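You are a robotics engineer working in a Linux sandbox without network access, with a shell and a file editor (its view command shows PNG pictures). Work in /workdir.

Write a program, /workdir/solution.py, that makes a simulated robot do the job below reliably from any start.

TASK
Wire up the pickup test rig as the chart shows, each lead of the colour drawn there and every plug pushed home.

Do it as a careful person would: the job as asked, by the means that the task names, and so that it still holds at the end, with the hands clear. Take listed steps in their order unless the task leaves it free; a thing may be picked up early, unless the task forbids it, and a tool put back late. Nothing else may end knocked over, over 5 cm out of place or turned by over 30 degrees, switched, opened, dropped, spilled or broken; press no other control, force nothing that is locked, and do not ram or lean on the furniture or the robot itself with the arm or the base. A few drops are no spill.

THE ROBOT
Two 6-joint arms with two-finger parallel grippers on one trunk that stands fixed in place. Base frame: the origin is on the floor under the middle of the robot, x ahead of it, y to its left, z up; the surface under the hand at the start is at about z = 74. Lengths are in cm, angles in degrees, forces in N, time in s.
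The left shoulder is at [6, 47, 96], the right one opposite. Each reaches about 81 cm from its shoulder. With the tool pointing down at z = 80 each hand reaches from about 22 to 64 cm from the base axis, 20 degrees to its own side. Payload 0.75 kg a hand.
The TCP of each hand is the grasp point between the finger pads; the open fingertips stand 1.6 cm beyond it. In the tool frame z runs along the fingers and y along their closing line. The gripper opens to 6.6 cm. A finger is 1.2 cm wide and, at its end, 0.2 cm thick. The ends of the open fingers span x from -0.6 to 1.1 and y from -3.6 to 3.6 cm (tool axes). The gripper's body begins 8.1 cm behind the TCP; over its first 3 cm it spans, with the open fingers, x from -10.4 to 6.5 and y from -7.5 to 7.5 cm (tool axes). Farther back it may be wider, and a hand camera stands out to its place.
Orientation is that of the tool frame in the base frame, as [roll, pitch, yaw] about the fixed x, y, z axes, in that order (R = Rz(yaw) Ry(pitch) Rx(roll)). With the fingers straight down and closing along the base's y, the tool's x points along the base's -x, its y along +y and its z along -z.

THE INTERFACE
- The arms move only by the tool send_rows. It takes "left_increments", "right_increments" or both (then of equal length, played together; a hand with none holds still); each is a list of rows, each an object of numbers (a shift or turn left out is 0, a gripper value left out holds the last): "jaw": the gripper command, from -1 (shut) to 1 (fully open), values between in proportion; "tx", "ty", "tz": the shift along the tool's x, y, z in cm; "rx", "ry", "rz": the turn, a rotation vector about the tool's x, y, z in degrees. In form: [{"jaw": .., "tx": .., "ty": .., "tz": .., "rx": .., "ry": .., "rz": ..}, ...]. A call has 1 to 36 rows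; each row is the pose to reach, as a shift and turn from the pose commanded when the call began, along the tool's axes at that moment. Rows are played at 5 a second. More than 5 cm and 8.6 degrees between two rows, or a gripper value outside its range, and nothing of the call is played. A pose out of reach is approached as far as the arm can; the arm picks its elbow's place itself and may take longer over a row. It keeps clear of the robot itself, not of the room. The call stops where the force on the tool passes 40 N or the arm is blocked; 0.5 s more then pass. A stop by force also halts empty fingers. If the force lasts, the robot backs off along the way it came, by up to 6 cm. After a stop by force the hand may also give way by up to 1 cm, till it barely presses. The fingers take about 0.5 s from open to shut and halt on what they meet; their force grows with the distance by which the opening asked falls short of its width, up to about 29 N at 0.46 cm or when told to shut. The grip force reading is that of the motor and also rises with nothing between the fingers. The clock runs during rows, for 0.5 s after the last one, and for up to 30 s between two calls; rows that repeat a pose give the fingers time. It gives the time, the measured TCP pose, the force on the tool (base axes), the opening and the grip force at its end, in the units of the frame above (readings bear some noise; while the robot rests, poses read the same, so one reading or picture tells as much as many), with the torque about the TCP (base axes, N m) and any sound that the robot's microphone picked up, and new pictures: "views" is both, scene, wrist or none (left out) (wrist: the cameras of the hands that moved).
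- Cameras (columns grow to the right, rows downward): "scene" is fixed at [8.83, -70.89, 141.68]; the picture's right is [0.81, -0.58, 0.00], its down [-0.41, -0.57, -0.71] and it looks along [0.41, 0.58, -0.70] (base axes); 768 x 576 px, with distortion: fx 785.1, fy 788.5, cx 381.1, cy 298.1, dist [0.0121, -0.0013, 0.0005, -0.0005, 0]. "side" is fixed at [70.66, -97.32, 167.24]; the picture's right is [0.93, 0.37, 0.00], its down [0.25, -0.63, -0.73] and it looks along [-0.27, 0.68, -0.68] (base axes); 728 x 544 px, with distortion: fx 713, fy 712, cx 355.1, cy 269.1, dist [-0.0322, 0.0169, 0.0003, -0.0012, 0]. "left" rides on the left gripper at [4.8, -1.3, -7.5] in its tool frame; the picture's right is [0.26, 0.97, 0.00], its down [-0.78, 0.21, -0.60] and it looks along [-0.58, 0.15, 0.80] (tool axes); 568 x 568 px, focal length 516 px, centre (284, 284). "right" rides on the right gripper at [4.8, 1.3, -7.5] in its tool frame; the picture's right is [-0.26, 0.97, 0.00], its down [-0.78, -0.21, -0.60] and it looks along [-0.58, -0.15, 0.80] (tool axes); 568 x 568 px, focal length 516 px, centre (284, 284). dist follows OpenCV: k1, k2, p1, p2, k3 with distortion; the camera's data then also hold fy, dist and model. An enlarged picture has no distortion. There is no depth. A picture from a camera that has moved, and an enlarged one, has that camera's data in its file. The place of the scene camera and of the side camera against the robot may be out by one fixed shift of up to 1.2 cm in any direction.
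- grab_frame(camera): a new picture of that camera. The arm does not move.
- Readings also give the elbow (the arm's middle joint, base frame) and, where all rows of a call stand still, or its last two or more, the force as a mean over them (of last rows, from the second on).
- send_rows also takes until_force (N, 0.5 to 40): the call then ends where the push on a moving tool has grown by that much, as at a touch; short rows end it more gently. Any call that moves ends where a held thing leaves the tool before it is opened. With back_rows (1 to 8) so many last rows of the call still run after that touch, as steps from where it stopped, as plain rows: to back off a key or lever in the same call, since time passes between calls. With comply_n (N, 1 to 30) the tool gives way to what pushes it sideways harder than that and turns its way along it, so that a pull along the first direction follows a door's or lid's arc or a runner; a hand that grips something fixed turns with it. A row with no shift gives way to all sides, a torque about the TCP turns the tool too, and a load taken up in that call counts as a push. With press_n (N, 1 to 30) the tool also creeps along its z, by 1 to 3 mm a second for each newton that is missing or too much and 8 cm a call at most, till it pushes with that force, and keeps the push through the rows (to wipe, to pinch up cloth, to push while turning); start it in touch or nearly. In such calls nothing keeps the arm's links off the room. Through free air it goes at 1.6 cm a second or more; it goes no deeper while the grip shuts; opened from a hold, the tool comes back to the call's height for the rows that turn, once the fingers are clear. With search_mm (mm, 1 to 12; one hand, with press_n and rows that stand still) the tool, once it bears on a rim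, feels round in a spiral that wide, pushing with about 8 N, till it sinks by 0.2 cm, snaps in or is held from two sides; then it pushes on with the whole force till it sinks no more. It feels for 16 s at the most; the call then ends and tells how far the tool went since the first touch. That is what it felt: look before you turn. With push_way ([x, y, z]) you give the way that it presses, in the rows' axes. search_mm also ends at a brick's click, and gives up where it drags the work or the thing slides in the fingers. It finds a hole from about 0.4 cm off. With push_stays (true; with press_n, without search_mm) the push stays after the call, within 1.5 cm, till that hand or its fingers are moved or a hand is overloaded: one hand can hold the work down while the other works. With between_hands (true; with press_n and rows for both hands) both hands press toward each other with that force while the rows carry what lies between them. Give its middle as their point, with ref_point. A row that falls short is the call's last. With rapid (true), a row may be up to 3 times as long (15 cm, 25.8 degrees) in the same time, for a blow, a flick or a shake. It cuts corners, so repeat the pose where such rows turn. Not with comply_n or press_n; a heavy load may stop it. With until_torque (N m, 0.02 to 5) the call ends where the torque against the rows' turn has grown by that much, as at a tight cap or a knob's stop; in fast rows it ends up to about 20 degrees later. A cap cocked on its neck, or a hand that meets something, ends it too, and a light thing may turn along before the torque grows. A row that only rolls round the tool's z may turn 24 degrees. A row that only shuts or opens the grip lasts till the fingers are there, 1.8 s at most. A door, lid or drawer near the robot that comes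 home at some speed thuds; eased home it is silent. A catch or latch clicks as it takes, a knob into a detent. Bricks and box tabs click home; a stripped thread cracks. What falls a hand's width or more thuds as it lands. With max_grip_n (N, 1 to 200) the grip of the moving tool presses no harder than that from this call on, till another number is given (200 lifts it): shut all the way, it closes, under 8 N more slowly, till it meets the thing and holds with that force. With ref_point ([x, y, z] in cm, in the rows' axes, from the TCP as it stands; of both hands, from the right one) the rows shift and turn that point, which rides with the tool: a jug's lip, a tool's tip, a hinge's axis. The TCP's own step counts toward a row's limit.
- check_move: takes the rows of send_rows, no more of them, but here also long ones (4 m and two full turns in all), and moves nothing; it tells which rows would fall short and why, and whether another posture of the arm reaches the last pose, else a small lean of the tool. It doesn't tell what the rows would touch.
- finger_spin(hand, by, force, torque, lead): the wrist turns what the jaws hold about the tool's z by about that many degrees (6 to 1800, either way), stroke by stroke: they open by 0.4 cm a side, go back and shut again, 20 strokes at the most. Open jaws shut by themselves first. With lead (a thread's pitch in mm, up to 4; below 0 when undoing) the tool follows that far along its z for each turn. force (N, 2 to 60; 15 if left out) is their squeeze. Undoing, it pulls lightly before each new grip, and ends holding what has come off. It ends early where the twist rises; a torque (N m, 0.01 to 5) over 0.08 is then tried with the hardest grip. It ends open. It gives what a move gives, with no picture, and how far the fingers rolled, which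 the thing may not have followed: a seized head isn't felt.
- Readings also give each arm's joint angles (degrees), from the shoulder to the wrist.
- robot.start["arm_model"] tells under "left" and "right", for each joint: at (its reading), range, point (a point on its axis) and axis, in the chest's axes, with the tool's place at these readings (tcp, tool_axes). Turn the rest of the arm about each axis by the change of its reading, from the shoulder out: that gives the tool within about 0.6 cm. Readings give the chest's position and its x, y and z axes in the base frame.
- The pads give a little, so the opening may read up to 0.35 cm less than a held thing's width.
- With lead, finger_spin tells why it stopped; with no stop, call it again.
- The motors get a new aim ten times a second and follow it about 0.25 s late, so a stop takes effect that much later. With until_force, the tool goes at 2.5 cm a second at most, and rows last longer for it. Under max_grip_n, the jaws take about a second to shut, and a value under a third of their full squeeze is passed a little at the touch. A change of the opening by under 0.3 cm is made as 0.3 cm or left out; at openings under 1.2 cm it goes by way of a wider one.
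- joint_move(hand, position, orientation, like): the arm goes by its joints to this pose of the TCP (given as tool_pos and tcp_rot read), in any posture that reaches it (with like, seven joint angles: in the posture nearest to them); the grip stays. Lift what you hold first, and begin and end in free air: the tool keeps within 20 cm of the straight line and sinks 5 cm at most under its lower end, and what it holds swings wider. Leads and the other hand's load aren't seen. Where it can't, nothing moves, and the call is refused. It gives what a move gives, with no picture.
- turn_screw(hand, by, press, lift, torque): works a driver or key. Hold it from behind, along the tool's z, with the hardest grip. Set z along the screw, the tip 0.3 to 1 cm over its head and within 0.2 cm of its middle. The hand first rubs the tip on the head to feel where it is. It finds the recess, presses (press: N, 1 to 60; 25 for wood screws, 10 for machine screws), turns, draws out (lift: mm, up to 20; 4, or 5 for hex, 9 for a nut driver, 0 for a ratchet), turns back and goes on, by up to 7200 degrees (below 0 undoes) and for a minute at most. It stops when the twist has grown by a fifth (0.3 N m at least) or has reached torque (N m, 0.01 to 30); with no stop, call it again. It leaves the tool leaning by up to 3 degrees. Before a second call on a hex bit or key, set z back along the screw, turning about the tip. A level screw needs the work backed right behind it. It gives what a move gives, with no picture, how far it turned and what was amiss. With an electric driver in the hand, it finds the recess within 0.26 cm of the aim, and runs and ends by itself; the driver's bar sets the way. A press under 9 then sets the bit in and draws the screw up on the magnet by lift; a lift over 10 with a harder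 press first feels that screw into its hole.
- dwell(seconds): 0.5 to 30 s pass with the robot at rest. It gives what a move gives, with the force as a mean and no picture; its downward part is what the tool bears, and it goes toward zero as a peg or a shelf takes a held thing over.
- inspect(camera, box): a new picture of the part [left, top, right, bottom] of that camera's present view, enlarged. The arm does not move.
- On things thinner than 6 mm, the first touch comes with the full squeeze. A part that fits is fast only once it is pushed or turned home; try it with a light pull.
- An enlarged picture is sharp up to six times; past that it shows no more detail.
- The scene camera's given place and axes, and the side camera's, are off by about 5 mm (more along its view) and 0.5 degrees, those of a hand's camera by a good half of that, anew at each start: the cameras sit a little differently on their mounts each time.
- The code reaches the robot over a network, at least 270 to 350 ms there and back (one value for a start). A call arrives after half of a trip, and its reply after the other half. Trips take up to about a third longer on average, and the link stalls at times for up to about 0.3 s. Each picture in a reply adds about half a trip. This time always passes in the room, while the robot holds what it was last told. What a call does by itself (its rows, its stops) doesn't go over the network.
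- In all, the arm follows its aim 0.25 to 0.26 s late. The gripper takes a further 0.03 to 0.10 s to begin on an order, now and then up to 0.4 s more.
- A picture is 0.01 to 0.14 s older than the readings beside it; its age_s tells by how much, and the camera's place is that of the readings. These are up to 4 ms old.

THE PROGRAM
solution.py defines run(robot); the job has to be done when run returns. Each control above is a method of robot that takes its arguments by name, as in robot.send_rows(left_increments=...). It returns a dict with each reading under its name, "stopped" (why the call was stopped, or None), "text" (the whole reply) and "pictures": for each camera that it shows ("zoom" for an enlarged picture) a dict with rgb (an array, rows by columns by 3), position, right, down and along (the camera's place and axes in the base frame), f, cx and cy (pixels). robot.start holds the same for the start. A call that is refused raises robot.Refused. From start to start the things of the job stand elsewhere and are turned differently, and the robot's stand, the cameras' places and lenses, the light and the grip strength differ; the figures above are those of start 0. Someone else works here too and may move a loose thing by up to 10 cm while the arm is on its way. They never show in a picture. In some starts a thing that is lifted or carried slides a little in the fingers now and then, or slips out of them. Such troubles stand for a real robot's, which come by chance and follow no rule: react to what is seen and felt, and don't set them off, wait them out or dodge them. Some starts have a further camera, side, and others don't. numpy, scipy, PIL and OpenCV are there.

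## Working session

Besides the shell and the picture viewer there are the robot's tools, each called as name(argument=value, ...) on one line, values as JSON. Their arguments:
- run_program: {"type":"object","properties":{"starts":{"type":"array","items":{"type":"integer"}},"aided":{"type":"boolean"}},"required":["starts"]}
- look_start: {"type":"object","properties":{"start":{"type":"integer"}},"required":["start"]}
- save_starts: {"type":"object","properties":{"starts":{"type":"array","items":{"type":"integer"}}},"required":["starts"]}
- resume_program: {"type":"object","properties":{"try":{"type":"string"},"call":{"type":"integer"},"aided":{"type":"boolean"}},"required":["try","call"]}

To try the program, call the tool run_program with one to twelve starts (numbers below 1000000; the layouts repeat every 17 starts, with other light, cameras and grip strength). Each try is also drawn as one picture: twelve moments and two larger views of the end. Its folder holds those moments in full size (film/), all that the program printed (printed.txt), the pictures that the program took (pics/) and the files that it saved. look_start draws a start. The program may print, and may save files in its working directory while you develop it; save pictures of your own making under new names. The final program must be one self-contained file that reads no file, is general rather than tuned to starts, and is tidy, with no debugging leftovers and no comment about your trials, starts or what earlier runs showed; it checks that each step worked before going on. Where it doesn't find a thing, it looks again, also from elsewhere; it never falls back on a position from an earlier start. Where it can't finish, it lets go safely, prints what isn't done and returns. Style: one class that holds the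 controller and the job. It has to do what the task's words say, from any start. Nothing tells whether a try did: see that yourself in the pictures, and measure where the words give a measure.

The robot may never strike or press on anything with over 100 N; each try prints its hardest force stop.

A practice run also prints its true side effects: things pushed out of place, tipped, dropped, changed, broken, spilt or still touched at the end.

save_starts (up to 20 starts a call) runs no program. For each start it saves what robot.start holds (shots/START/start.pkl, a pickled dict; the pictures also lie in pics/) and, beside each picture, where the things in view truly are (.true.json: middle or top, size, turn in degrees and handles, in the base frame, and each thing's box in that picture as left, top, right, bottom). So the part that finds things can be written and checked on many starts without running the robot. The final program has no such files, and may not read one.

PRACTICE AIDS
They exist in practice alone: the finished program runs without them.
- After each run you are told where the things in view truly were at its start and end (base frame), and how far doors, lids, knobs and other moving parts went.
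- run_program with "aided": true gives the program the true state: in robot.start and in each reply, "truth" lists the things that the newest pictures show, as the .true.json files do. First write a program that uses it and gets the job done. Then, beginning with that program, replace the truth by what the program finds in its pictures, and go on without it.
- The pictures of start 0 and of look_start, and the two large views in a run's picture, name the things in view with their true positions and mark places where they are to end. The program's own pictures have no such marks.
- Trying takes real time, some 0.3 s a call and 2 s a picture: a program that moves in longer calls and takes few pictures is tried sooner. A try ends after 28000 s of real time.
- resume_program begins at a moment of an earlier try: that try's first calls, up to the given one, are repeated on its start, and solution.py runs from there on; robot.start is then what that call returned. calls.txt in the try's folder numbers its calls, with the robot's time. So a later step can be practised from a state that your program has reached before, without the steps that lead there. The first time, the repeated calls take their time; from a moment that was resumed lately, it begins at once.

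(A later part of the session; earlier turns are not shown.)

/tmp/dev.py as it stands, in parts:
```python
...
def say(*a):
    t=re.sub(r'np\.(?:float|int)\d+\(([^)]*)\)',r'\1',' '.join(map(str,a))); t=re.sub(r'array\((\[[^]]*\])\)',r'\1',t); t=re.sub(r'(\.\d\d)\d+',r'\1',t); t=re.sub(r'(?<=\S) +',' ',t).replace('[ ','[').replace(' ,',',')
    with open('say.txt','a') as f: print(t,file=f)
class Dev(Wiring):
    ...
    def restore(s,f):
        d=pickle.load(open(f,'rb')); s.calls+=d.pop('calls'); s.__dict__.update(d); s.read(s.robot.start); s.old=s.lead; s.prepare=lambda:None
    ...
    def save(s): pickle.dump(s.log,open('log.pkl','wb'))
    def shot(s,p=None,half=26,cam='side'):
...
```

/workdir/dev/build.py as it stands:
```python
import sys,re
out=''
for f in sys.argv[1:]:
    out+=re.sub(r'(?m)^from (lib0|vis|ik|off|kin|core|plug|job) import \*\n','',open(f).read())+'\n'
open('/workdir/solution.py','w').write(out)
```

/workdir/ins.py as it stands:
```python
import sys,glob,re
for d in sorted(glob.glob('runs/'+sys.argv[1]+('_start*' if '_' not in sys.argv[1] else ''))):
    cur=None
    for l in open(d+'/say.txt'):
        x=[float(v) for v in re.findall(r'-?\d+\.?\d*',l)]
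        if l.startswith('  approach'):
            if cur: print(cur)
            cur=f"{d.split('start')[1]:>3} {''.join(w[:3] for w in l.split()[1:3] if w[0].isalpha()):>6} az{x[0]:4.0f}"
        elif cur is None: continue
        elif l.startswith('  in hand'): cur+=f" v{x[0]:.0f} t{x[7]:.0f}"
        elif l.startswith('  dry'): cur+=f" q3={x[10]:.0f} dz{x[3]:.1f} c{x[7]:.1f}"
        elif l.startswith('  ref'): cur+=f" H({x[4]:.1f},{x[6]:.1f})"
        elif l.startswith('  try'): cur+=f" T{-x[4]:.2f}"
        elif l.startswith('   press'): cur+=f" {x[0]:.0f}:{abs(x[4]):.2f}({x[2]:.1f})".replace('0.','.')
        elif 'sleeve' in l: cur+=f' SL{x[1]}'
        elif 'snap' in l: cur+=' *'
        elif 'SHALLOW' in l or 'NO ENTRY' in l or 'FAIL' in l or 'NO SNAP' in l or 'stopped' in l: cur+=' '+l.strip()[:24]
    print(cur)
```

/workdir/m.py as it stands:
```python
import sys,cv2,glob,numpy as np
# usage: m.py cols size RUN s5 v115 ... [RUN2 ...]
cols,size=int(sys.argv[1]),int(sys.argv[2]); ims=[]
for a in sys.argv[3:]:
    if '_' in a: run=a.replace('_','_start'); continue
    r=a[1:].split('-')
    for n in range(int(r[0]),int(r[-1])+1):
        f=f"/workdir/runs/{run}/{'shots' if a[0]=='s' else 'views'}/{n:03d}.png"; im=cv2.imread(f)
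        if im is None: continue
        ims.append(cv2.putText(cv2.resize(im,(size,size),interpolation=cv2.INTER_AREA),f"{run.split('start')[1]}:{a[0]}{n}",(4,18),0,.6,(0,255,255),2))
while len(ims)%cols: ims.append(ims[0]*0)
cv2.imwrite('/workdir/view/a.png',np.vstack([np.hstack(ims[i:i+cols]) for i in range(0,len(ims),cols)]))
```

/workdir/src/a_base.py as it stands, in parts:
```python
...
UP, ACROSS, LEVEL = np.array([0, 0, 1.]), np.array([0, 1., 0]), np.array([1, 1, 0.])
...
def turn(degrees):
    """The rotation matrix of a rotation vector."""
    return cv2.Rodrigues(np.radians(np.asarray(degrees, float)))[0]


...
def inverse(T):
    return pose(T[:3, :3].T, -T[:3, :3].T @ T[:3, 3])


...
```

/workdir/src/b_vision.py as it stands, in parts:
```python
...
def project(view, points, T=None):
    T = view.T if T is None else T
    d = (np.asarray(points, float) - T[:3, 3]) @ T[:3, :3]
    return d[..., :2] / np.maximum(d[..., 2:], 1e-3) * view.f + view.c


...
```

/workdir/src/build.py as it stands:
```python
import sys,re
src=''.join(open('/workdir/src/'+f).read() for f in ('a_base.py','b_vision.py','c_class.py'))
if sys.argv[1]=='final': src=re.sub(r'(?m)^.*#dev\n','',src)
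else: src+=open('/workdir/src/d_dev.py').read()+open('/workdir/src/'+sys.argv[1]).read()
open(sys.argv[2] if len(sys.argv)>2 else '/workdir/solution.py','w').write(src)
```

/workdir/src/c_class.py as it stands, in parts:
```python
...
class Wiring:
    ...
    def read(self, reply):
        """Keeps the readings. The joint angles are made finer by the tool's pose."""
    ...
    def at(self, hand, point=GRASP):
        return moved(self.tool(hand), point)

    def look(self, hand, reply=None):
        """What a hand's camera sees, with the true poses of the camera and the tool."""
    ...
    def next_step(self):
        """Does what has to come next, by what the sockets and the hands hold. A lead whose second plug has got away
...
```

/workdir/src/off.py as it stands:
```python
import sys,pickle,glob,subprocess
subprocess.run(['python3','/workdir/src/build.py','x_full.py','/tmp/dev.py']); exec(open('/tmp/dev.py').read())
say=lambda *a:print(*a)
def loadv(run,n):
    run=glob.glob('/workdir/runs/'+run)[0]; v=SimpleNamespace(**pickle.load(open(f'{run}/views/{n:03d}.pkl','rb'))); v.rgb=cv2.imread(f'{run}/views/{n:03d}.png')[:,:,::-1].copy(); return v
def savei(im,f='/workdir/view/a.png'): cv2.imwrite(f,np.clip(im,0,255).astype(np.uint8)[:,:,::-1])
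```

View /workdir/view/a.png

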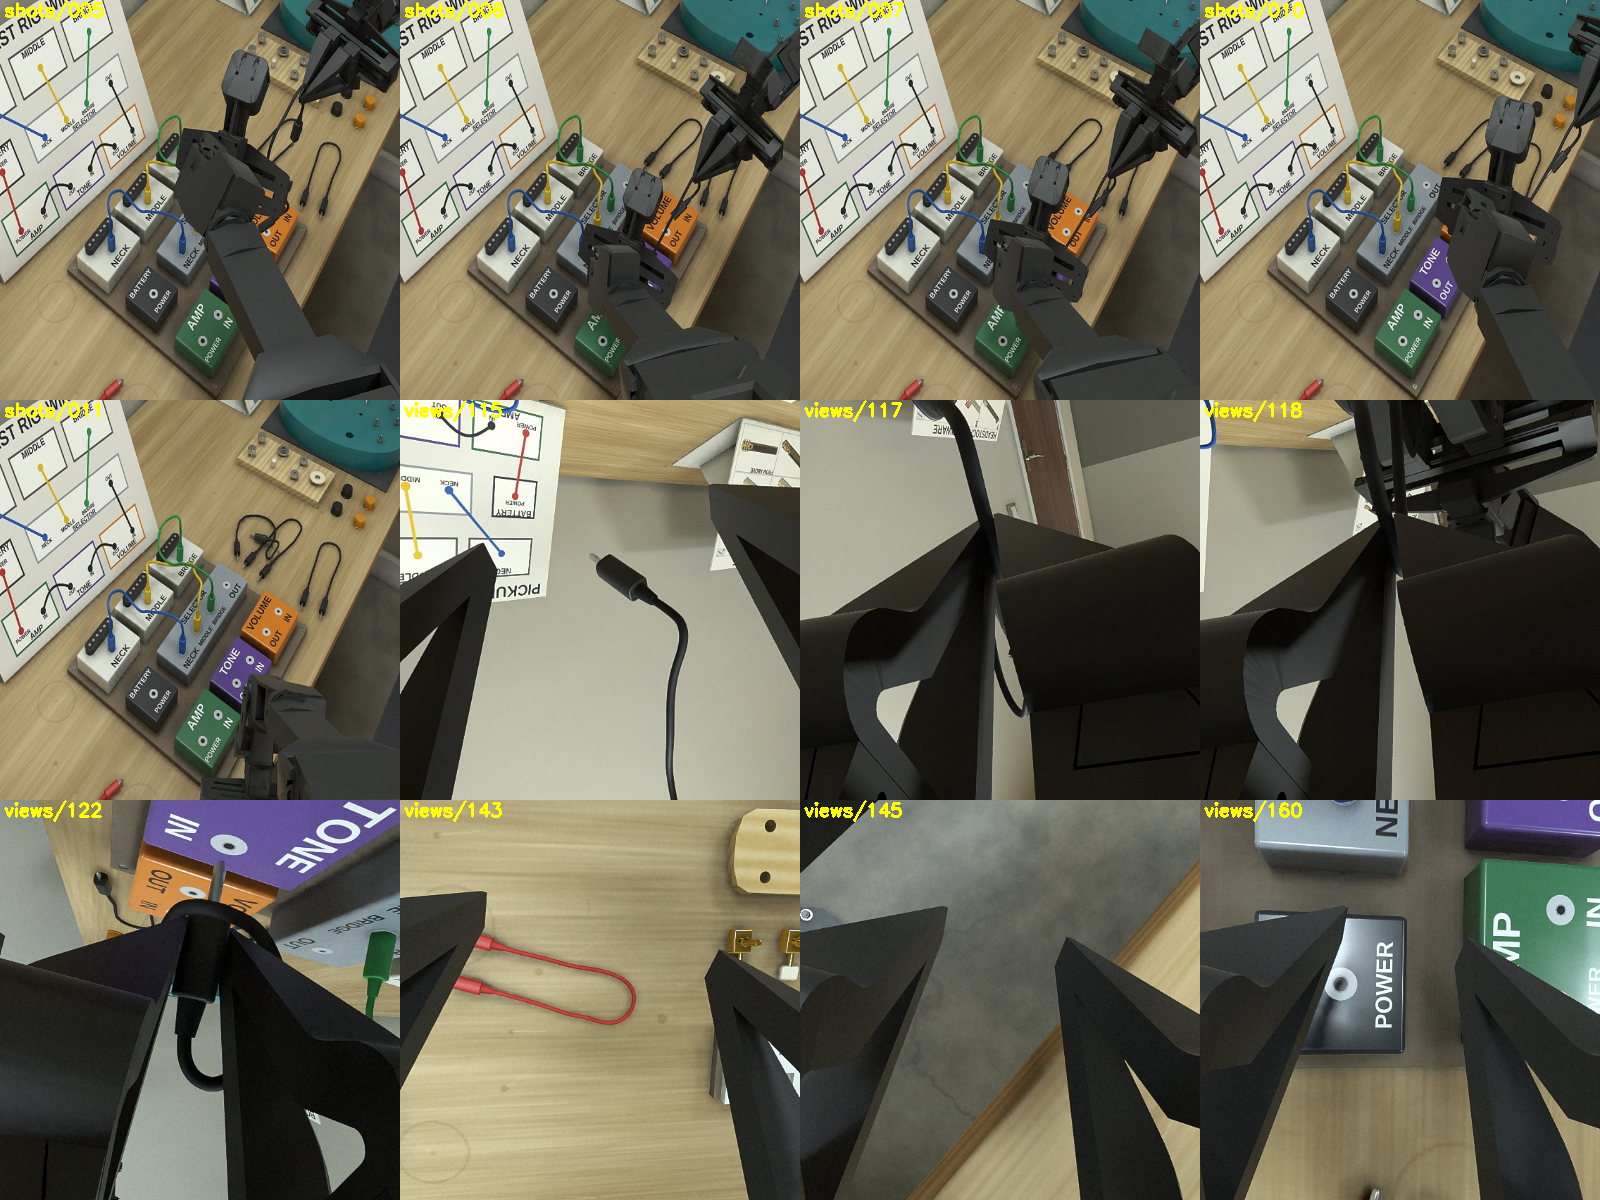

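```bash
cd /workdir && python3 ins.py 034 | grep "SL" | sed 's/FAIL.*//' | cut -c1-420; python3 ins2.py 034 | tail -5
```

```text
  0 bripic az  63 v126 t47 q3=105 dz0.2 c1.0 H(0.6,-0.2) T0.00 T0.08 5:.03(.1) T0.31 6:.36(.0) 9:.44(.0) 9:.66(.0) 12:.71(-.0) 15:.70(-.0) 17:.74(.0) 18:.77(-.1) 18:.80(-.2) 18:.80(-.1) 18:.84(-.1) SL1.19 SL0.58 5:3.94(.1) 10:3.76(.1) 15:3.63(.1) * 18:3.27(-.0) 12:3.24(.1)
  1 selbri az  54 v598 t44 q3=114 dz0.1 c1.2 H(-0.1,-0.0) T0.03 T0.05 T0.11 5:.04(.1) T0.22 5:.04(.1) 6:.32(.1) 9:.49(.1) 9:.55(.1) 9:.98(.0) 12:1.26(.0) 15:1.29(-.1) 17:1.23(-.2) 18:1.27(-.3) 18:1.33(-.1) 18:1.27(-.2) 18:1.28(-.3) SL0.0 SL0.0 SL0.0 SL0.0 SL0.0 SL0.0 *
 10 volout az  25 v159 t50 q3=116 dz0.2 c1.2 H(0.2,-0.1) T0.34 6:.68(-.0) 12:.90(-.0) 15:1.11(-.0) 17:1.15(.0) 18:1.21(-.1) 18:1.21(-.2) 18:1.23(-.1) 18:1.21(-.1) SL0.48 5:3.74(.1) 10:3.72(.1) 15:3.68(.1) 18:3.66(.1) 21:3.63(.0) 21:3.60(.0) 21:3.59(.0) 21:3.60(.0) SL0.52 5:3.59(.2) 10:3.58(.1) 15:3.53(.0) 18:3.54(-.0) 21:3.51(-.1) 21:3.48(-.1) 21:3.47(-.0) 21:3.47(-.0) *
 11 midpic az -51 v28 t51 q3=49 dz0.1 c1.2 H(0.1,-0.0) T0.37 6:.47(-.1) 9:.78(-.2) 12:.88(-.2) 15:.90(-.2) 17:.90(-.2) 18:.93(-.3) 18:.97(-.4) 18:1.09(-.3) 18:1.08(-.3) SL0.52 5:3.77(-.0) 10:3.76(-.1) 15:3.72(-.2) 18:3.71(-.2) 21:3.69(-.3) 21:3.69(-.3) 21:3.68(-.2) 21:3.67(-.3) SL0.51 5:3.69(.1) 10:3.67(.1) * 15:3.18(-.1) 12:3.19(.1)
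  2 amppow az -80 v296 t51 q3=114 dz0.0 c1.2 H(1.1,-0.6) T0.18 5:.02(-.1) T0.20 5:.09(-.1) 6:.36(-.1) 12:.53(-.0) 15:.54(-.0) 17:.56(.0) 18:.64(-.2) 18:.80(-.1) 18:.83(.1) 18:.83(.0) SL0.35 SL0.9 SL0.35 SL0.35 SL1.01 SL1.09 *
  2    bat az -68 v336 t49 q3=94 dz0.0 c1.3 H(0.1,-0.1) T0.29 6:.34(.1) 12:.37(.1) 15:.39(.2) 17:.42(.2) 18:.53(.1) 18:.58(.1) 18:.60(.2) 18:.60(.1) SL0.55 5:3.68(.3) 10:3.60(.2) * 15:3.15(.0) 12:3.15(.1) 
  2    bat az -68 v633 t52 q3=97 dz-0.3 c1.4 H(0.7,-0.4) T0.17 5:.05(.1) T0.21 5:.05(.1) 6:.27(.1) 12:.38(.2) 15:.51(.3) 17:.65(.3) 18:1.03(.1) 18:1.41(.1) SL0.0 SL0.0 SL0.0 SL0.0 SL0.0 SL0.0 *
  2    bat az -68 v661 t45 q3=91 dz-0.1 c1.5 H(0.1,-0.2) T0.21 5:.05(.2) 6:.32(.3) 12:.41(.4) 15:.46(.3) 17:.52(.2) 18:.84(-.0) 18:1.01(.1) 18:1.08(.2) 18:1.09(.2) SL0.55 5:3.87(-.1) 10:3.81(-.2) 15:3.62(-.2) 18:3.53(-.2) * 21:3.11(-.1) 12:3.11(-.2) 
  2 amppow az -80 v687 t49 q3=112 dz0.2 c1.2 H(0.5,-0.4) T0.07 5:.09(.2) T0.23 6:.58(.2) 12:1.91(-.8) SL0.2 SL0.0 SL0.0 SL0.0 SL0.0 SL0.0 *
  3 volout az  31 v216 t51 q3=96 dz0.3 c1.0 H(0.3,-0.2) T0.37 6:.65(-.0) 12:.91(.0) 15:1.09(.0) 17:1.12(.1) 18:1.18(-.1) 18:1.20(-.1) 18:1.24(-.1) 18:1.25(-.1) SL0.53 5:3.51(.0) 10:3.50(.1) 15:3.48(.0) 18:3.43(-.0) 21:3.39(-.1) 21:3.37(-.1) 21:3.33(-.1) 21:3.34(-.1) SL0.44 5:3.72(.1) 10:3.71(.0) 15:3.68(.0) 18:3.66(.0) 21:3.61(-.0) 21:3.58(.0) 21:3.56(-.0) 21:3.54(-.0) *
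  4  ampin az -84 v136 t50 q3=130 dz0.1 c1.1 H(0.9,-0.4) T0.11 5:.14(.1) 6:.45(.0) 9:.70(.1) 12:1.01(.1) 15:1.91(-.4) SL0.0 SL0.62 5:2.74(.0) 10:1.93(-.3) 15:1.06(-.5) TEXT ['stopped in row 9  SL0.0 SL0.0 SL0.29 *
  4 tonout az -93 v239 t48 q3=116 dz-0.1 c1.1 H(-0.0,0.2) T0.05 T0.06 T0.17 5:.06(.1) 6:.36(.0) 9:.54(.2) 9:.76(.1) 12:1.35(-.0) 15:1.80(-.1) SL0.0 SL0.0 SL0.0 SL0.0 SL0.0 SL0.0 *
  4 selout az  77 v308 t51 q3=112 dz0.2 c0.4 H(0.3,-0.1) T0.01 T0.01 T0.15 5:.17(.0) 6:.37(.1) 9:.54(.1) 9:.83(-.1) 12:.95(-.2) 15:.97(-.1) 17:1.02(-.1) 18:1.07(-.2) 18:1.11(-.3) 18:1.12(-.2) 18:1.13(-.2) SL0.62 5:3.50(.1) 10:3.40(.1) * 15:2.94(-.1) 12:2.91(.1) TEXT ['the left forearm  
  4    bat az -75 v354 t52 q3=119 dz0.2 c1.3 H(0.4,-0.1) T0.02 T0.29 6:.37(.1) 12:.46(.2) 15:.55(.3) 17:.55(.4) 18:.65(.2) 18:.69(.1) 18:.82(.3) 18:.83(.2) SL0.55 5:3.43(.3) 10:3.42(.3) 15:3.40(.2) * 18:2.89(-.2) 12:2.90(.1)
  7 amppow az -60 v185 t48 q3=135 dz-0.2 c1.4 H(0.1,-0.2) T0.22 6:.27(.1) 12:.31(.2) 15:.34(.1) 17:.42(.2) 18:.47(.1) 18:.56(.0) 18:.63(.1) 18:.68(.1) SL0.49 5:3.61(.4) 10:3.65(.2) 15:3.52(.0) 18:3.43(.0) TEXT ['stopped in row 3  SL0.49 5:3.76(.1) 10:3.61(.0) 15:3.45(-.1) * 18:3.08(-.2) 12:3.09(-.0)
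  9 midpic az -56 v28 t51 q3=47 dz0.3 c1.2 H(-0.1,-0.1) T0.08 5:.68(-.2) 6:.87(-.1) 12:.99(-.1) 15:1.01(-.2) 17:1.01(-.1) 18:1.05(-.2) 18:1.05(-.2) 18:1.07(-.2) SL0.51 5:3.78(.0) 10:3.76(-.1) 15:3.74(-.1) 18:3.73(-.2) 21:3.72(-.2) 21:3.65(-.4) 21:3.63(-.3) 21:3.63(-.3) SL0.54 5:3.58(.1) 10:3.51(.1) * 15:3.05(-.1) 12:3.02(.1)
0 1.1 108 3.1018518518518516 7
1.1 1.15 25 2.48 0
1.15 1.2 11 3.3636363636363638 1
1.2 2 46 3.782608695652174 4
190
```

```bash
cd /workdir && python3 m.py 6 300 034_4 v134-139 034_2 v294-299 034_0 v124-129 034_3 v214-219
```

```text
(no output)
```

View /workdir/view/a.png

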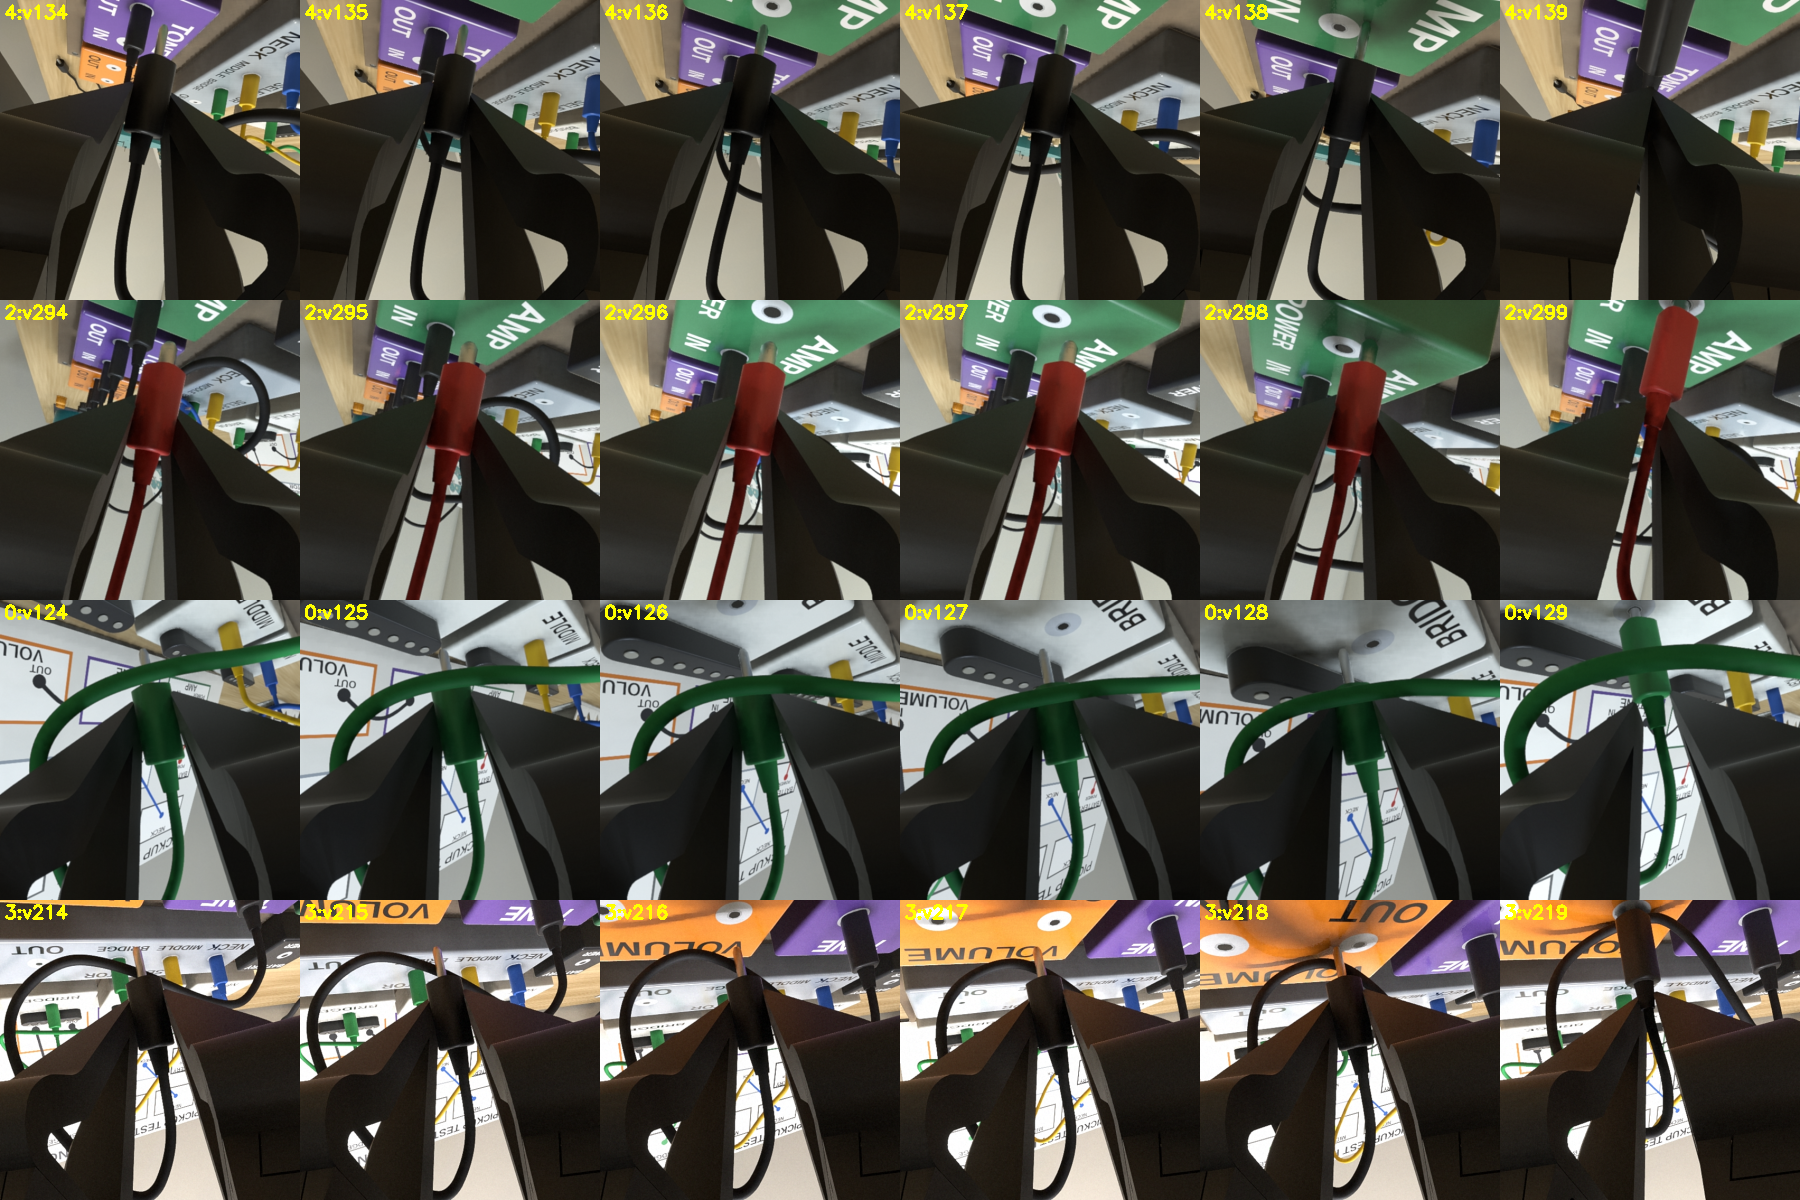

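```bash
cd /workdir && cat > ins3.py <<'E'
import sys,glob,re
import numpy as np
rows=[]
for pat in sys.argv[1:]:
  for d in sorted(glob.glob('runs/'+pat+'_start*')):
    cur=None; how=None
    for l in open(d+'/say.txt'):
        x=[float(v) for v in re.findall(r'-?\d+\.?\d*',l)]
        if l.startswith('  closed'): how='table'
        if l.startswith(' step') and 'None cord' in l: how='air'
        if l.startswith('  approach'):
            cur=dict(run=d[5:],name=' '.join(w for w in l.split()[1:3] if w[0].isalpha()),az=x[0],w=None,n=0,sl=0,snap=0,mid=None,H=None,how=how,dmax=0); rows.append(cur)
        elif cur is None: continue
        elif l.startswith('  in hand'): cur['mid']=x[1:4]; cur['tilt']=x[7]; cur['sc']=x[9]; cur['v']=int(x[0])
        elif l.startswith('  dry'): cur['q']=x[8:14]; cur['dry']=x[1:4]
        elif l.startswith('  ref') and cur['H'] is None: cur['H']=x[4:7]; cur['se']=x[1:4]
        elif l.startswith('   press') and x[0]>4.5:
            if cur['w'] is None: cur['w']=x[-1]
            if not cur['snap']: cur['n']+=1
        elif 'sleeve' in l: cur['sl']+=1
        elif 'snap' in l and 'TEXT' in l: cur['snap']=1
        elif l.startswith(('FAIL',' step')): cur=None
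rows=[r for r in rows if r['mid'] and r['w'] and r['H']]
for r in rows:
    m=r['mid']; r['al']=(m[0]-.05)*.766+(m[2]-1)*.643; r['sh']=(m[2]-1)*.766-(m[0]-.05)*.643
if __name__=='__main__':
  for r in sorted(rows,key=lambda r:-r['H'][0])[:22]:
    print(r['run'],f"{r['name']:15} {r['how']:5} v{r['v']} az{r['az']:4.0f} n{r['n']:3} snap{r['snap']} w{r['w']} al{r['al']:5.2f} sh{r['sh']:5.2f} t{r['tilt']:.0f} H{r['H']} se{r['se']}")
  for how in ('table','air'):
    for lo,hi in ((0,1.15),(1.15,2)):
        k=[r for r in rows if lo<r['w']<=hi and r['how']==how]; H=np.array([r['H'] for r in k]); print(how,lo,len(k),H.mean(0).round(2),H.std(0).round(2),'al',np.mean([r['al'] for r in k]).round(2),np.std([r['al'] for r in k]).round(2),'sh',np.mean([r['sh'] for r in k]).round(2),np.std([r['sh'] for r in k]).round(2))
E
python3 ins3.py 028 029 032 034; python3 m.py 3 560 034_3 v219-220 s5-6 034_10 v162-163
```

```text
034_start11 volume in       air   v180 az  79 n  1 snap1 w0.86 al 0.19 sh 0.05 t58 H[1.58, 0.03, -0.45] se[0.21, 0.03, -0.03]
034_start2 amp power       air   v296 az -80 n 10 snap0 w1.01 al 0.70 sh-0.02 t51 H[1.15, -0.12, -0.55] se[0.1, -0.04, -0.03]
032_start19 amp power       air   v173 az -80 n  2 snap1 w1.16 al 0.57 sh-0.04 t50 H[1.1, 0.01, -0.43] se[0.17, -0.03, -0.01]
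034_start4 amp in          air   v136 az -84 n  8 snap0 w1.08 al 0.53 sh 0.07 t50 H[0.95, -0.1, -0.38] se[0.24, 0.0, -0.17]
034_start2 battery         table v633 az -68 n  8 snap0 w1.09 al 0.59 sh 0.42 t52 H[0.71, -0.01, -0.41] se[0.1, 0.24, -0.03]
034_start9 bridge pickup   air   v82 az  62 n  5 snap1 w1.22 al 0.44 sh 0.04 t44 H[0.71, 0.03, -0.43] se[-0.04, -0.05, -0.04]
034_start4 selector middle air   v53 az -76 n  3 snap1 w1.23 al 0.01 sh 0.09 t52 H[0.68, -0.27, -0.14] se[0.12, -0.17, -0.3]
034_start5 volume in       air   v253 az  74 n  4 snap1 w1.08 al 0.48 sh 0.01 t55 H[0.68, 0.06, -0.26] se[-0.04, -0.03, -0.28]
034_start1 amp power       air   v404 az -80 n  4 snap1 w1.22 al 0.16 sh-0.07 t47 H[0.66, -0.11, -0.43] se[0.1, 0.17, -0.06]
034_start4 neck pickup     air   v89 az -65 n  1 snap1 w1.1 al 0.12 sh 0.00 t51 H[0.66, -0.19, -0.23] se[0.11, 0.21, -0.02]
034_start8 selector out    table v317 az  74 n 13 snap0 w1.08 al 1.31 sh 0.13 t50 H[0.63, -0.03, -0.45] se[0.37, 0.12, -0.09]
032_start22 bridge pickup   air   v83 az  62 n  8 snap1 w1.21 al 0.21 sh-0.00 t43 H[0.62, -0.03, -0.21] se[-0.25, 0.01, -0.3]
034_start4 battery         air   v369 az -75 n  2 snap1 w1.08 al 0.12 sh-0.07 t53 H[0.62, -0.07, -0.24] se[0.08, -0.18, -0.29]
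029_start19 amp power       table v217 az -79 n  3 snap1 w1.23 al 0.18 sh-0.10 t46 H[0.59, 0.03, -0.2] se[0.03, 0.22, -0.29]
034_start0 bridge pickup   air   v126 az  63 n 14 snap1 w1.24 al 0.25 sh-0.05 t47 H[0.56, 0.06, -0.25] se[0.24, -0.19, -0.28]
034_start11 bridge pickup   air   v82 az  67 n  2 snap1 w1.1 al 0.11 sh 0.08 t51 H[0.52, 0.08, -0.19] se[0.03, 0.08, -0.22]
034_start8 tone out        table v94 az -92 n  2 snap1 w1.08 al 0.47 sh 0.13 t55 H[0.51, -0.03, -0.24] se[0.13, 0.02, -0.23]
034_start8 tone in         table v392 az  91 n  2 snap1 w1.08 al 0.17 sh-0.11 t51 H[0.49, -0.03, -0.21] se[0.11, -0.02, -0.23]
034_start1 selector bridge air   v626 az  54 n  2 snap1 w1.1 al 0.16 sh-0.00 t61 H[0.48, 0.04, -0.13] se[0.14, -0.18, -0.13]
032_start22 volume in       air   v149 az  74 n  2 snap1 w1.12 al 0.08 sh 0.04 t51 H[0.46, -0.11, -0.2] se[0.04, 0.21, -0.19]
034_start2 amp in          air   v230 az -79 n  3 snap1 w1.21 al 0.38 sh 0.08 t51 H[0.45, 0.01, -0.26] se[0.15, 0.01, 0.02]
034_start2 battery         air   v676 az -68 n  2 snap1 w1.09 al 1.11 sh-0.06 t52 H[0.45, -0.01, -0.32] se[0.14, 0.06, 0.02]
table 0 127 [ 0.17 -0.   -0.1 ] [0.14 0.08 0.08] al 0.41 0.26 sh 0.07 0.09
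table 1.15 11 [ 0.25 -0.02 -0.14] [0.17 0.04 0.1 ] al 0.21 0.1 sh -0.05 0.12
air 0 61 [ 0.29 -0.01 -0.14] [0.28 0.08 0.12] al 0.18 0.25 sh -0.01 0.07
air 1.15 79 [ 0.27 -0.   -0.15] [0.18 0.07 0.09] al 0.2 0.21 sh 0.01 0.06
```

View /workdir/view/a.png

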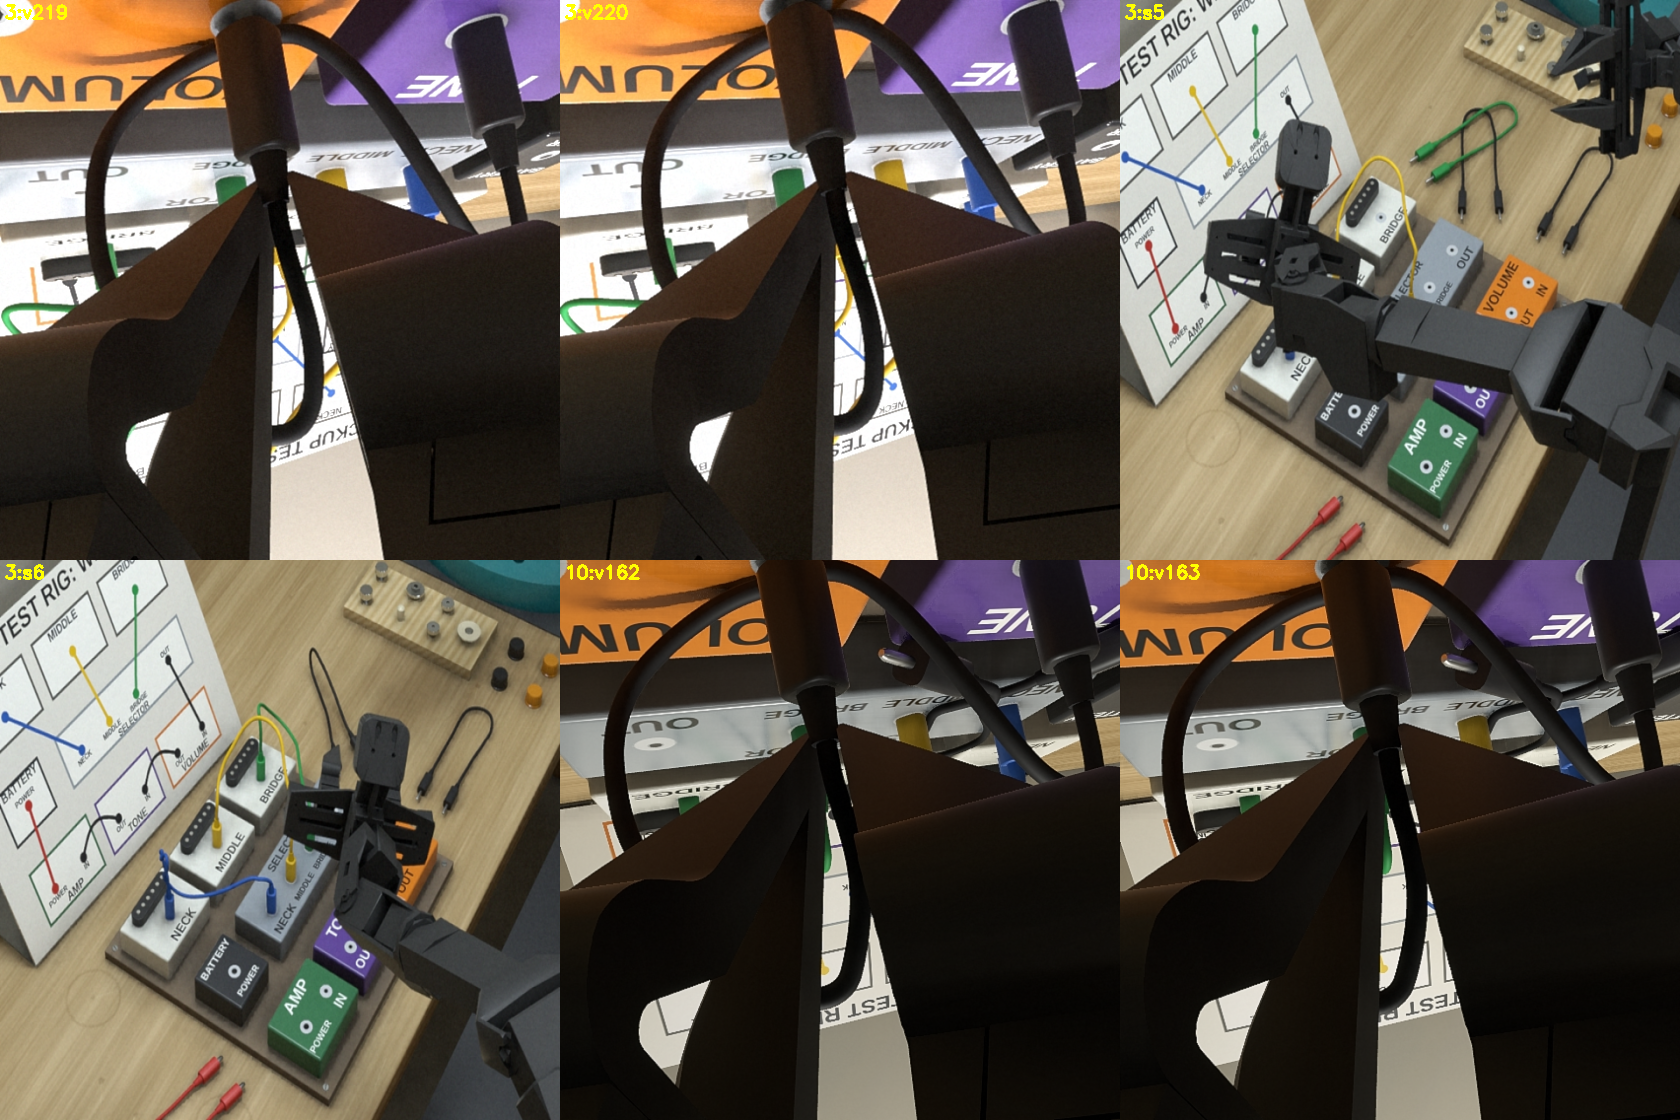

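```bash
cd /workdir && cat > src/t7.py <<'E'
exec(open('/workdir/src/off.py').read())
import os; os.chdir('/workdir'); sys.argv=['x','032','034']; __name__='m'; exec(open('/workdir/ins3.py').read())
# image motion of the plug between the dry view and the ref view
out=[]
for r in rows:
    a,b=loadv(r['run'],r['v']+1),loadv(r['run'],r['v']+2)
    T=inverse(a.tool)@a.T; m=np.array(r['mid']); ax=turn(ACROSS*r['tilt'])@UP
    pts=project(a,m+np.outer([-1.3,1.3,2.7],ax),T)
    A,B=[cv2.GaussianBlur(np.log(v.rgb.astype(np.float32)+6),(0,0),1) for v in (a,b)]
    res=[]
    for p in pts[:2]:
        x,y=p.astype(int); t=A[y-14:y+14,x-16:x+16]; w=B[max(y-44,0):y+44,x-26:x+26]
        c=cv2.matchTemplate(w,t,cv2.TM_CCOEFF_NORMED); i,j=np.unravel_index(c.argmax(),c.shape); res+=[i-(y-14-max(y-44,0)),round(float(c.max()),2)]
    r['res']=res; out.append(r)
for r in sorted(out,key=lambda r:-r['H'][0])[:16]+out[:14]: print(r['run'],r['name'],r['how'],r['v'],r['w'],round(r['al'],2),r['H'],r['res'])
E
python3 src/t7.py; python3 m.py 4 480 034_4 v137-138 034_2 v297-298 032_19 v174-175 034_11 v181-182
```

```text
034_start11 volume in air 180 0.86 0.19 [1.58, 0.03, -0.45] [np.int64(-18), 0.75, np.int64(7), 0.89]
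034_start2 amp power air 296 1.01 0.7 [1.15, -0.12, -0.55] [np.int64(2), 0.99, np.int64(0), 0.92]
032_start19 amp power air 173 1.16 0.57 [1.1, 0.01, -0.43] [np.int64(4), 0.98, np.int64(1), 0.97]
034_start4 amp in air 136 1.08 0.53 [0.95, -0.1, -0.38] [np.int64(13), 0.76, np.int64(7), 0.9]
034_start2 battery table 633 1.09 0.59 [0.71, -0.01, -0.41] [np.int64(1), 0.99, np.int64(1), 0.96]
034_start9 bridge pickup air 82 1.22 0.44 [0.71, 0.03, -0.43] [np.int64(1), 0.98, np.int64(-1), 0.9]
034_start4 selector middle air 53 1.23 0.01 [0.68, -0.27, -0.14] [np.int64(0), 0.99, np.int64(1), 0.97]
034_start5 volume in air 253 1.08 0.48 [0.68, 0.06, -0.26] [np.int64(0), 0.99, np.int64(0), 0.96]
034_start1 amp power air 404 1.22 0.16 [0.66, -0.11, -0.43] [np.int64(11), 0.73, np.int64(7), 0.91]
034_start4 neck pickup air 89 1.1 0.12 [0.66, -0.19, -0.23] [np.int64(0), 0.99, np.int64(0), 0.89]
034_start8 selector out table 317 1.08 1.31 [0.63, -0.03, -0.45] [np.int64(0), 0.91, np.int64(0), 0.71]
032_start22 bridge pickup air 83 1.21 0.21 [0.62, -0.03, -0.21] [np.int64(0), 1.0, np.int64(-1), 0.91]
034_start4 battery air 369 1.08 0.12 [0.62, -0.07, -0.24] [np.int64(0), 0.99, np.int64(2), 0.93]
034_start0 bridge pickup air 126 1.24 0.25 [0.56, 0.06, -0.25] [np.int64(0), 1.0, np.int64(0), 0.93]
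034_start11 bridge pickup air 82 1.1 0.11 [0.52, 0.08, -0.19] [np.int64(0), 0.99, np.int64(0), 0.94]
034_start8 tone out table 94 1.08 0.47 [0.51, -0.03, -0.24] [np.int64(0), 0.99, np.int64(3), 0.93]
032_start0 middle pickup table 28 1.09 0.35 [0.07, 0.08, -0.12] [np.int64(0), 0.99, np.int64(-1), 0.86]
032_start0 selector middle air 36 1.16 -0.0 [0.29, -0.01, -0.14] [np.int64(0), 0.99, np.int64(0), 0.92]
032_start0 selector neck table 50 1.09 0.39 [0.03, 0.08, -0.09] [np.int64(0), 0.99, np.int64(0), 0.97]
032_start0 neck pickup air 58 1.24 0.19 [0.28, 0.11, -0.13] [np.int64(0), 0.99, np.int64(1), 0.82]
032_start0 selector bridge table 72 1.08 0.57 [0.16, 0.11, -0.01] [np.int64(0), 1.0, np.int64(0), 0.97]
032_start0 bridge pickup air 80 1.2 0.05 [0.19, 0.08, -0.03] [np.int64(0), 0.99, np.int64(0), 0.98]
032_start0 tone out table 94 1.08 0.25 [0.04, 0.07, -0.08] [np.int64(0), 0.99, np.int64(0), 0.98]
032_start0 amp in air 103 1.21 0.17 [0.0, 0.05, -0.09] [np.int64(0), 0.98, np.int64(0), 0.83]
032_start0 tone in table 117 1.08 0.53 [0.38, 0.1, -0.1] [np.int64(0), 1.0, np.int64(1), 0.99]
032_start0 volume out air 125 1.24 0.26 [0.14, 0.1, -0.02] [np.int64(3), 0.96, np.int64(1), 0.82]
032_start0 selector out table 228 1.09 0.49 [0.22, 0.09, 0.04] [np.int64(0), 1.0, np.int64(0), 0.99]
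032_start0 volume in air 236 1.21 -0.4 [0.24, 0.1, -0.04] [np.int64(1), 0.98, np.int64(1), 0.96]
032_start0 battery table 251 1.08 0.38 [0.2, 0.08, -0.14] [np.int64(0), 0.99, np.int64(3), 0.87]
032_start0 amp power air 259 1.22 0.14 [0.34, 0.03, -0.24] [np.int64(0), 0.98, np.int64(4), 0.84]
```

View /workdir/view/a.png

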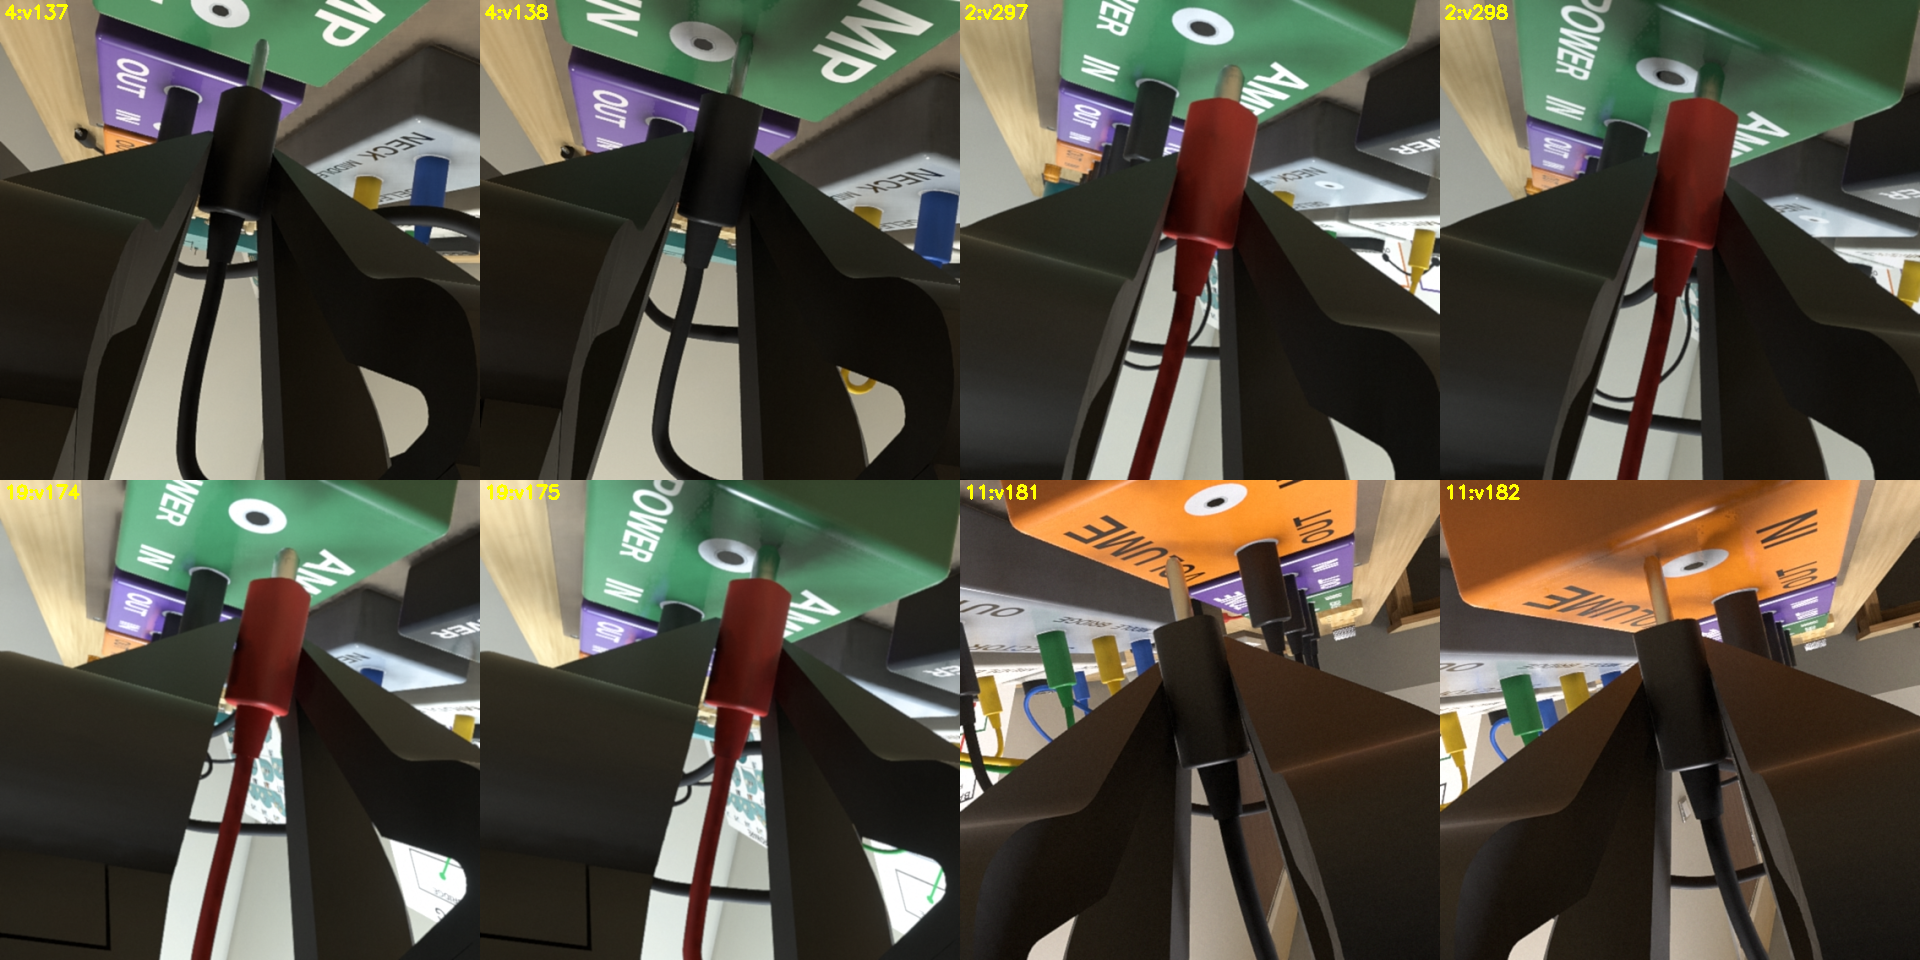

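```bash
cd /workdir && grep -n -B4 -A14 "approach amp in" runs/034_start4/say.txt | head -30 | cut -c1-170; cat > src/x_watch.py <<'E'
class W(Dev):
    def press(s,hand,*a):
        Dev.press(s,hand,*a); s.look(hand); s.shot(s.at(hand)-UP,4.5,'side'); s.shot(s.at(hand)-UP,4.5,'scene')
    def stroke(s,hand,*a):
        p=Dev.stroke(s,hand,*a); s.shot(s.at(hand)-UP,4.5,'side'); s.shot(s.at(hand)-UP,4.5,'scene'); return p
    def push_by_sleeve(s,*a): raise KeyError
def run(robot):
    s=W(robot); s.restore(STATE)
    try: s.next_step()
    except KeyError: pass
    finally: s.save()
E
```

```text
211-   press 12.0 tilt 52.64 [-0.12 0. -1.36] F [-11.45 -6.56 21.6 ] 1.08
212- step black ['tone out'] [] None cord call 419 t 1072.3
213-  hanging [132, 133] [([-0.27, -0.36, -0.19], [-0.04, 0.04, -1. ], 0.77), ([0.03, -0.69, -1.05], [0.47, -0.61, -0.63], 0.47)]
214- step black ['tone out'] [] plug None call 429 t 1098.4
215:  approach amp in -83.79 49.56
216-  in hand 136 [0.41 -0.04 1.4 ] was [0.02 -0. 1.07] tilt 50.09 50.0 0.75
217-  dry 137 [0.17 0.13 0.1 ] hole [0.08 -0.11 0.13] 1.14 q [34.68 18.97 130.26 103.53 39.32 -140.67] bias [-0.14 -0.15 0.31 0.18 -0.02 -0.48]
218-  ref 138 stroke err [0.24 0. -0.17] hole [0.95 -0.1 -0.38]
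219-  try [0. 0.] got [0.14 -0.1 -0.11]
220-   press 5.0 tilt 49.20 [0.07 0.01 -0.14] F [-2.37 -1.56 9. ] 1.08
221-   press 6.0 tilt 48.92 [0.03 0.02 -0.45] F [-1.53 -2.15 9.6 ] 1.08
222-   press 9.0 tilt 48.92 [0.08 -0.01 -0.7 ] F [2.15 0.38 10.3 ] 1.08
223-   press 12.0 tilt 48.92 [0.06 -0.05 -1.01] F [2.6 -1.07 11.4 ] 1.08
224-   press 15.0 tilt 48.92 [-0.4 -0.2 -1.91] F [-0.07 -0.7 11.8 ] 1.08
225-  sleeve 3.55 0.0 139
226-  sleeve 3.0 0.62 140
227-   press 5.0 tilt 50.0 [0.01 -0.11 2.74] F [-1.14 -1.29 5.1 ] 0.59
228-   press 10.0 tilt 50.0 [-0.29 -0.29 1.93] F [-0.83 -1.22 5.2 ] 0.59
229-   press 15.0 tilt 50.0 [-0.53 -0.24 1.06] F [-4.07 -2.39 13.8 ] 0.53
--
233-  sleeve 2.45 0.29 143
234-FAIL the plug does not snap into amp in call 478 [0.29, 3.04]
235-  shot 6
236- step black ['tone out', 'amp in'] ['amp in'] None None call 487 t 1211.3
237:  approach amp in -83.79 49.56
238-FAIL the left hand does not have the plug call 492 [0.24, 3.04]
239-  shot 7
240- step black ['tone out'] [] None None call 497 t 1236.5
241-  approach tone out -93.14 49.09
242-   press -3.0 tilt 50.0 [-0.19 0.06 0.31] F [-6.71 -0.71 3.1 ] 1.14
```

```bash
cd /workdir/src && (cat x_watch.py; echo "STATE='/workdir/runs/034_start4/states/0429.pkl'") > x_tmp.py && python3 build.py x_tmp.py
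```

```text
(no output)
```

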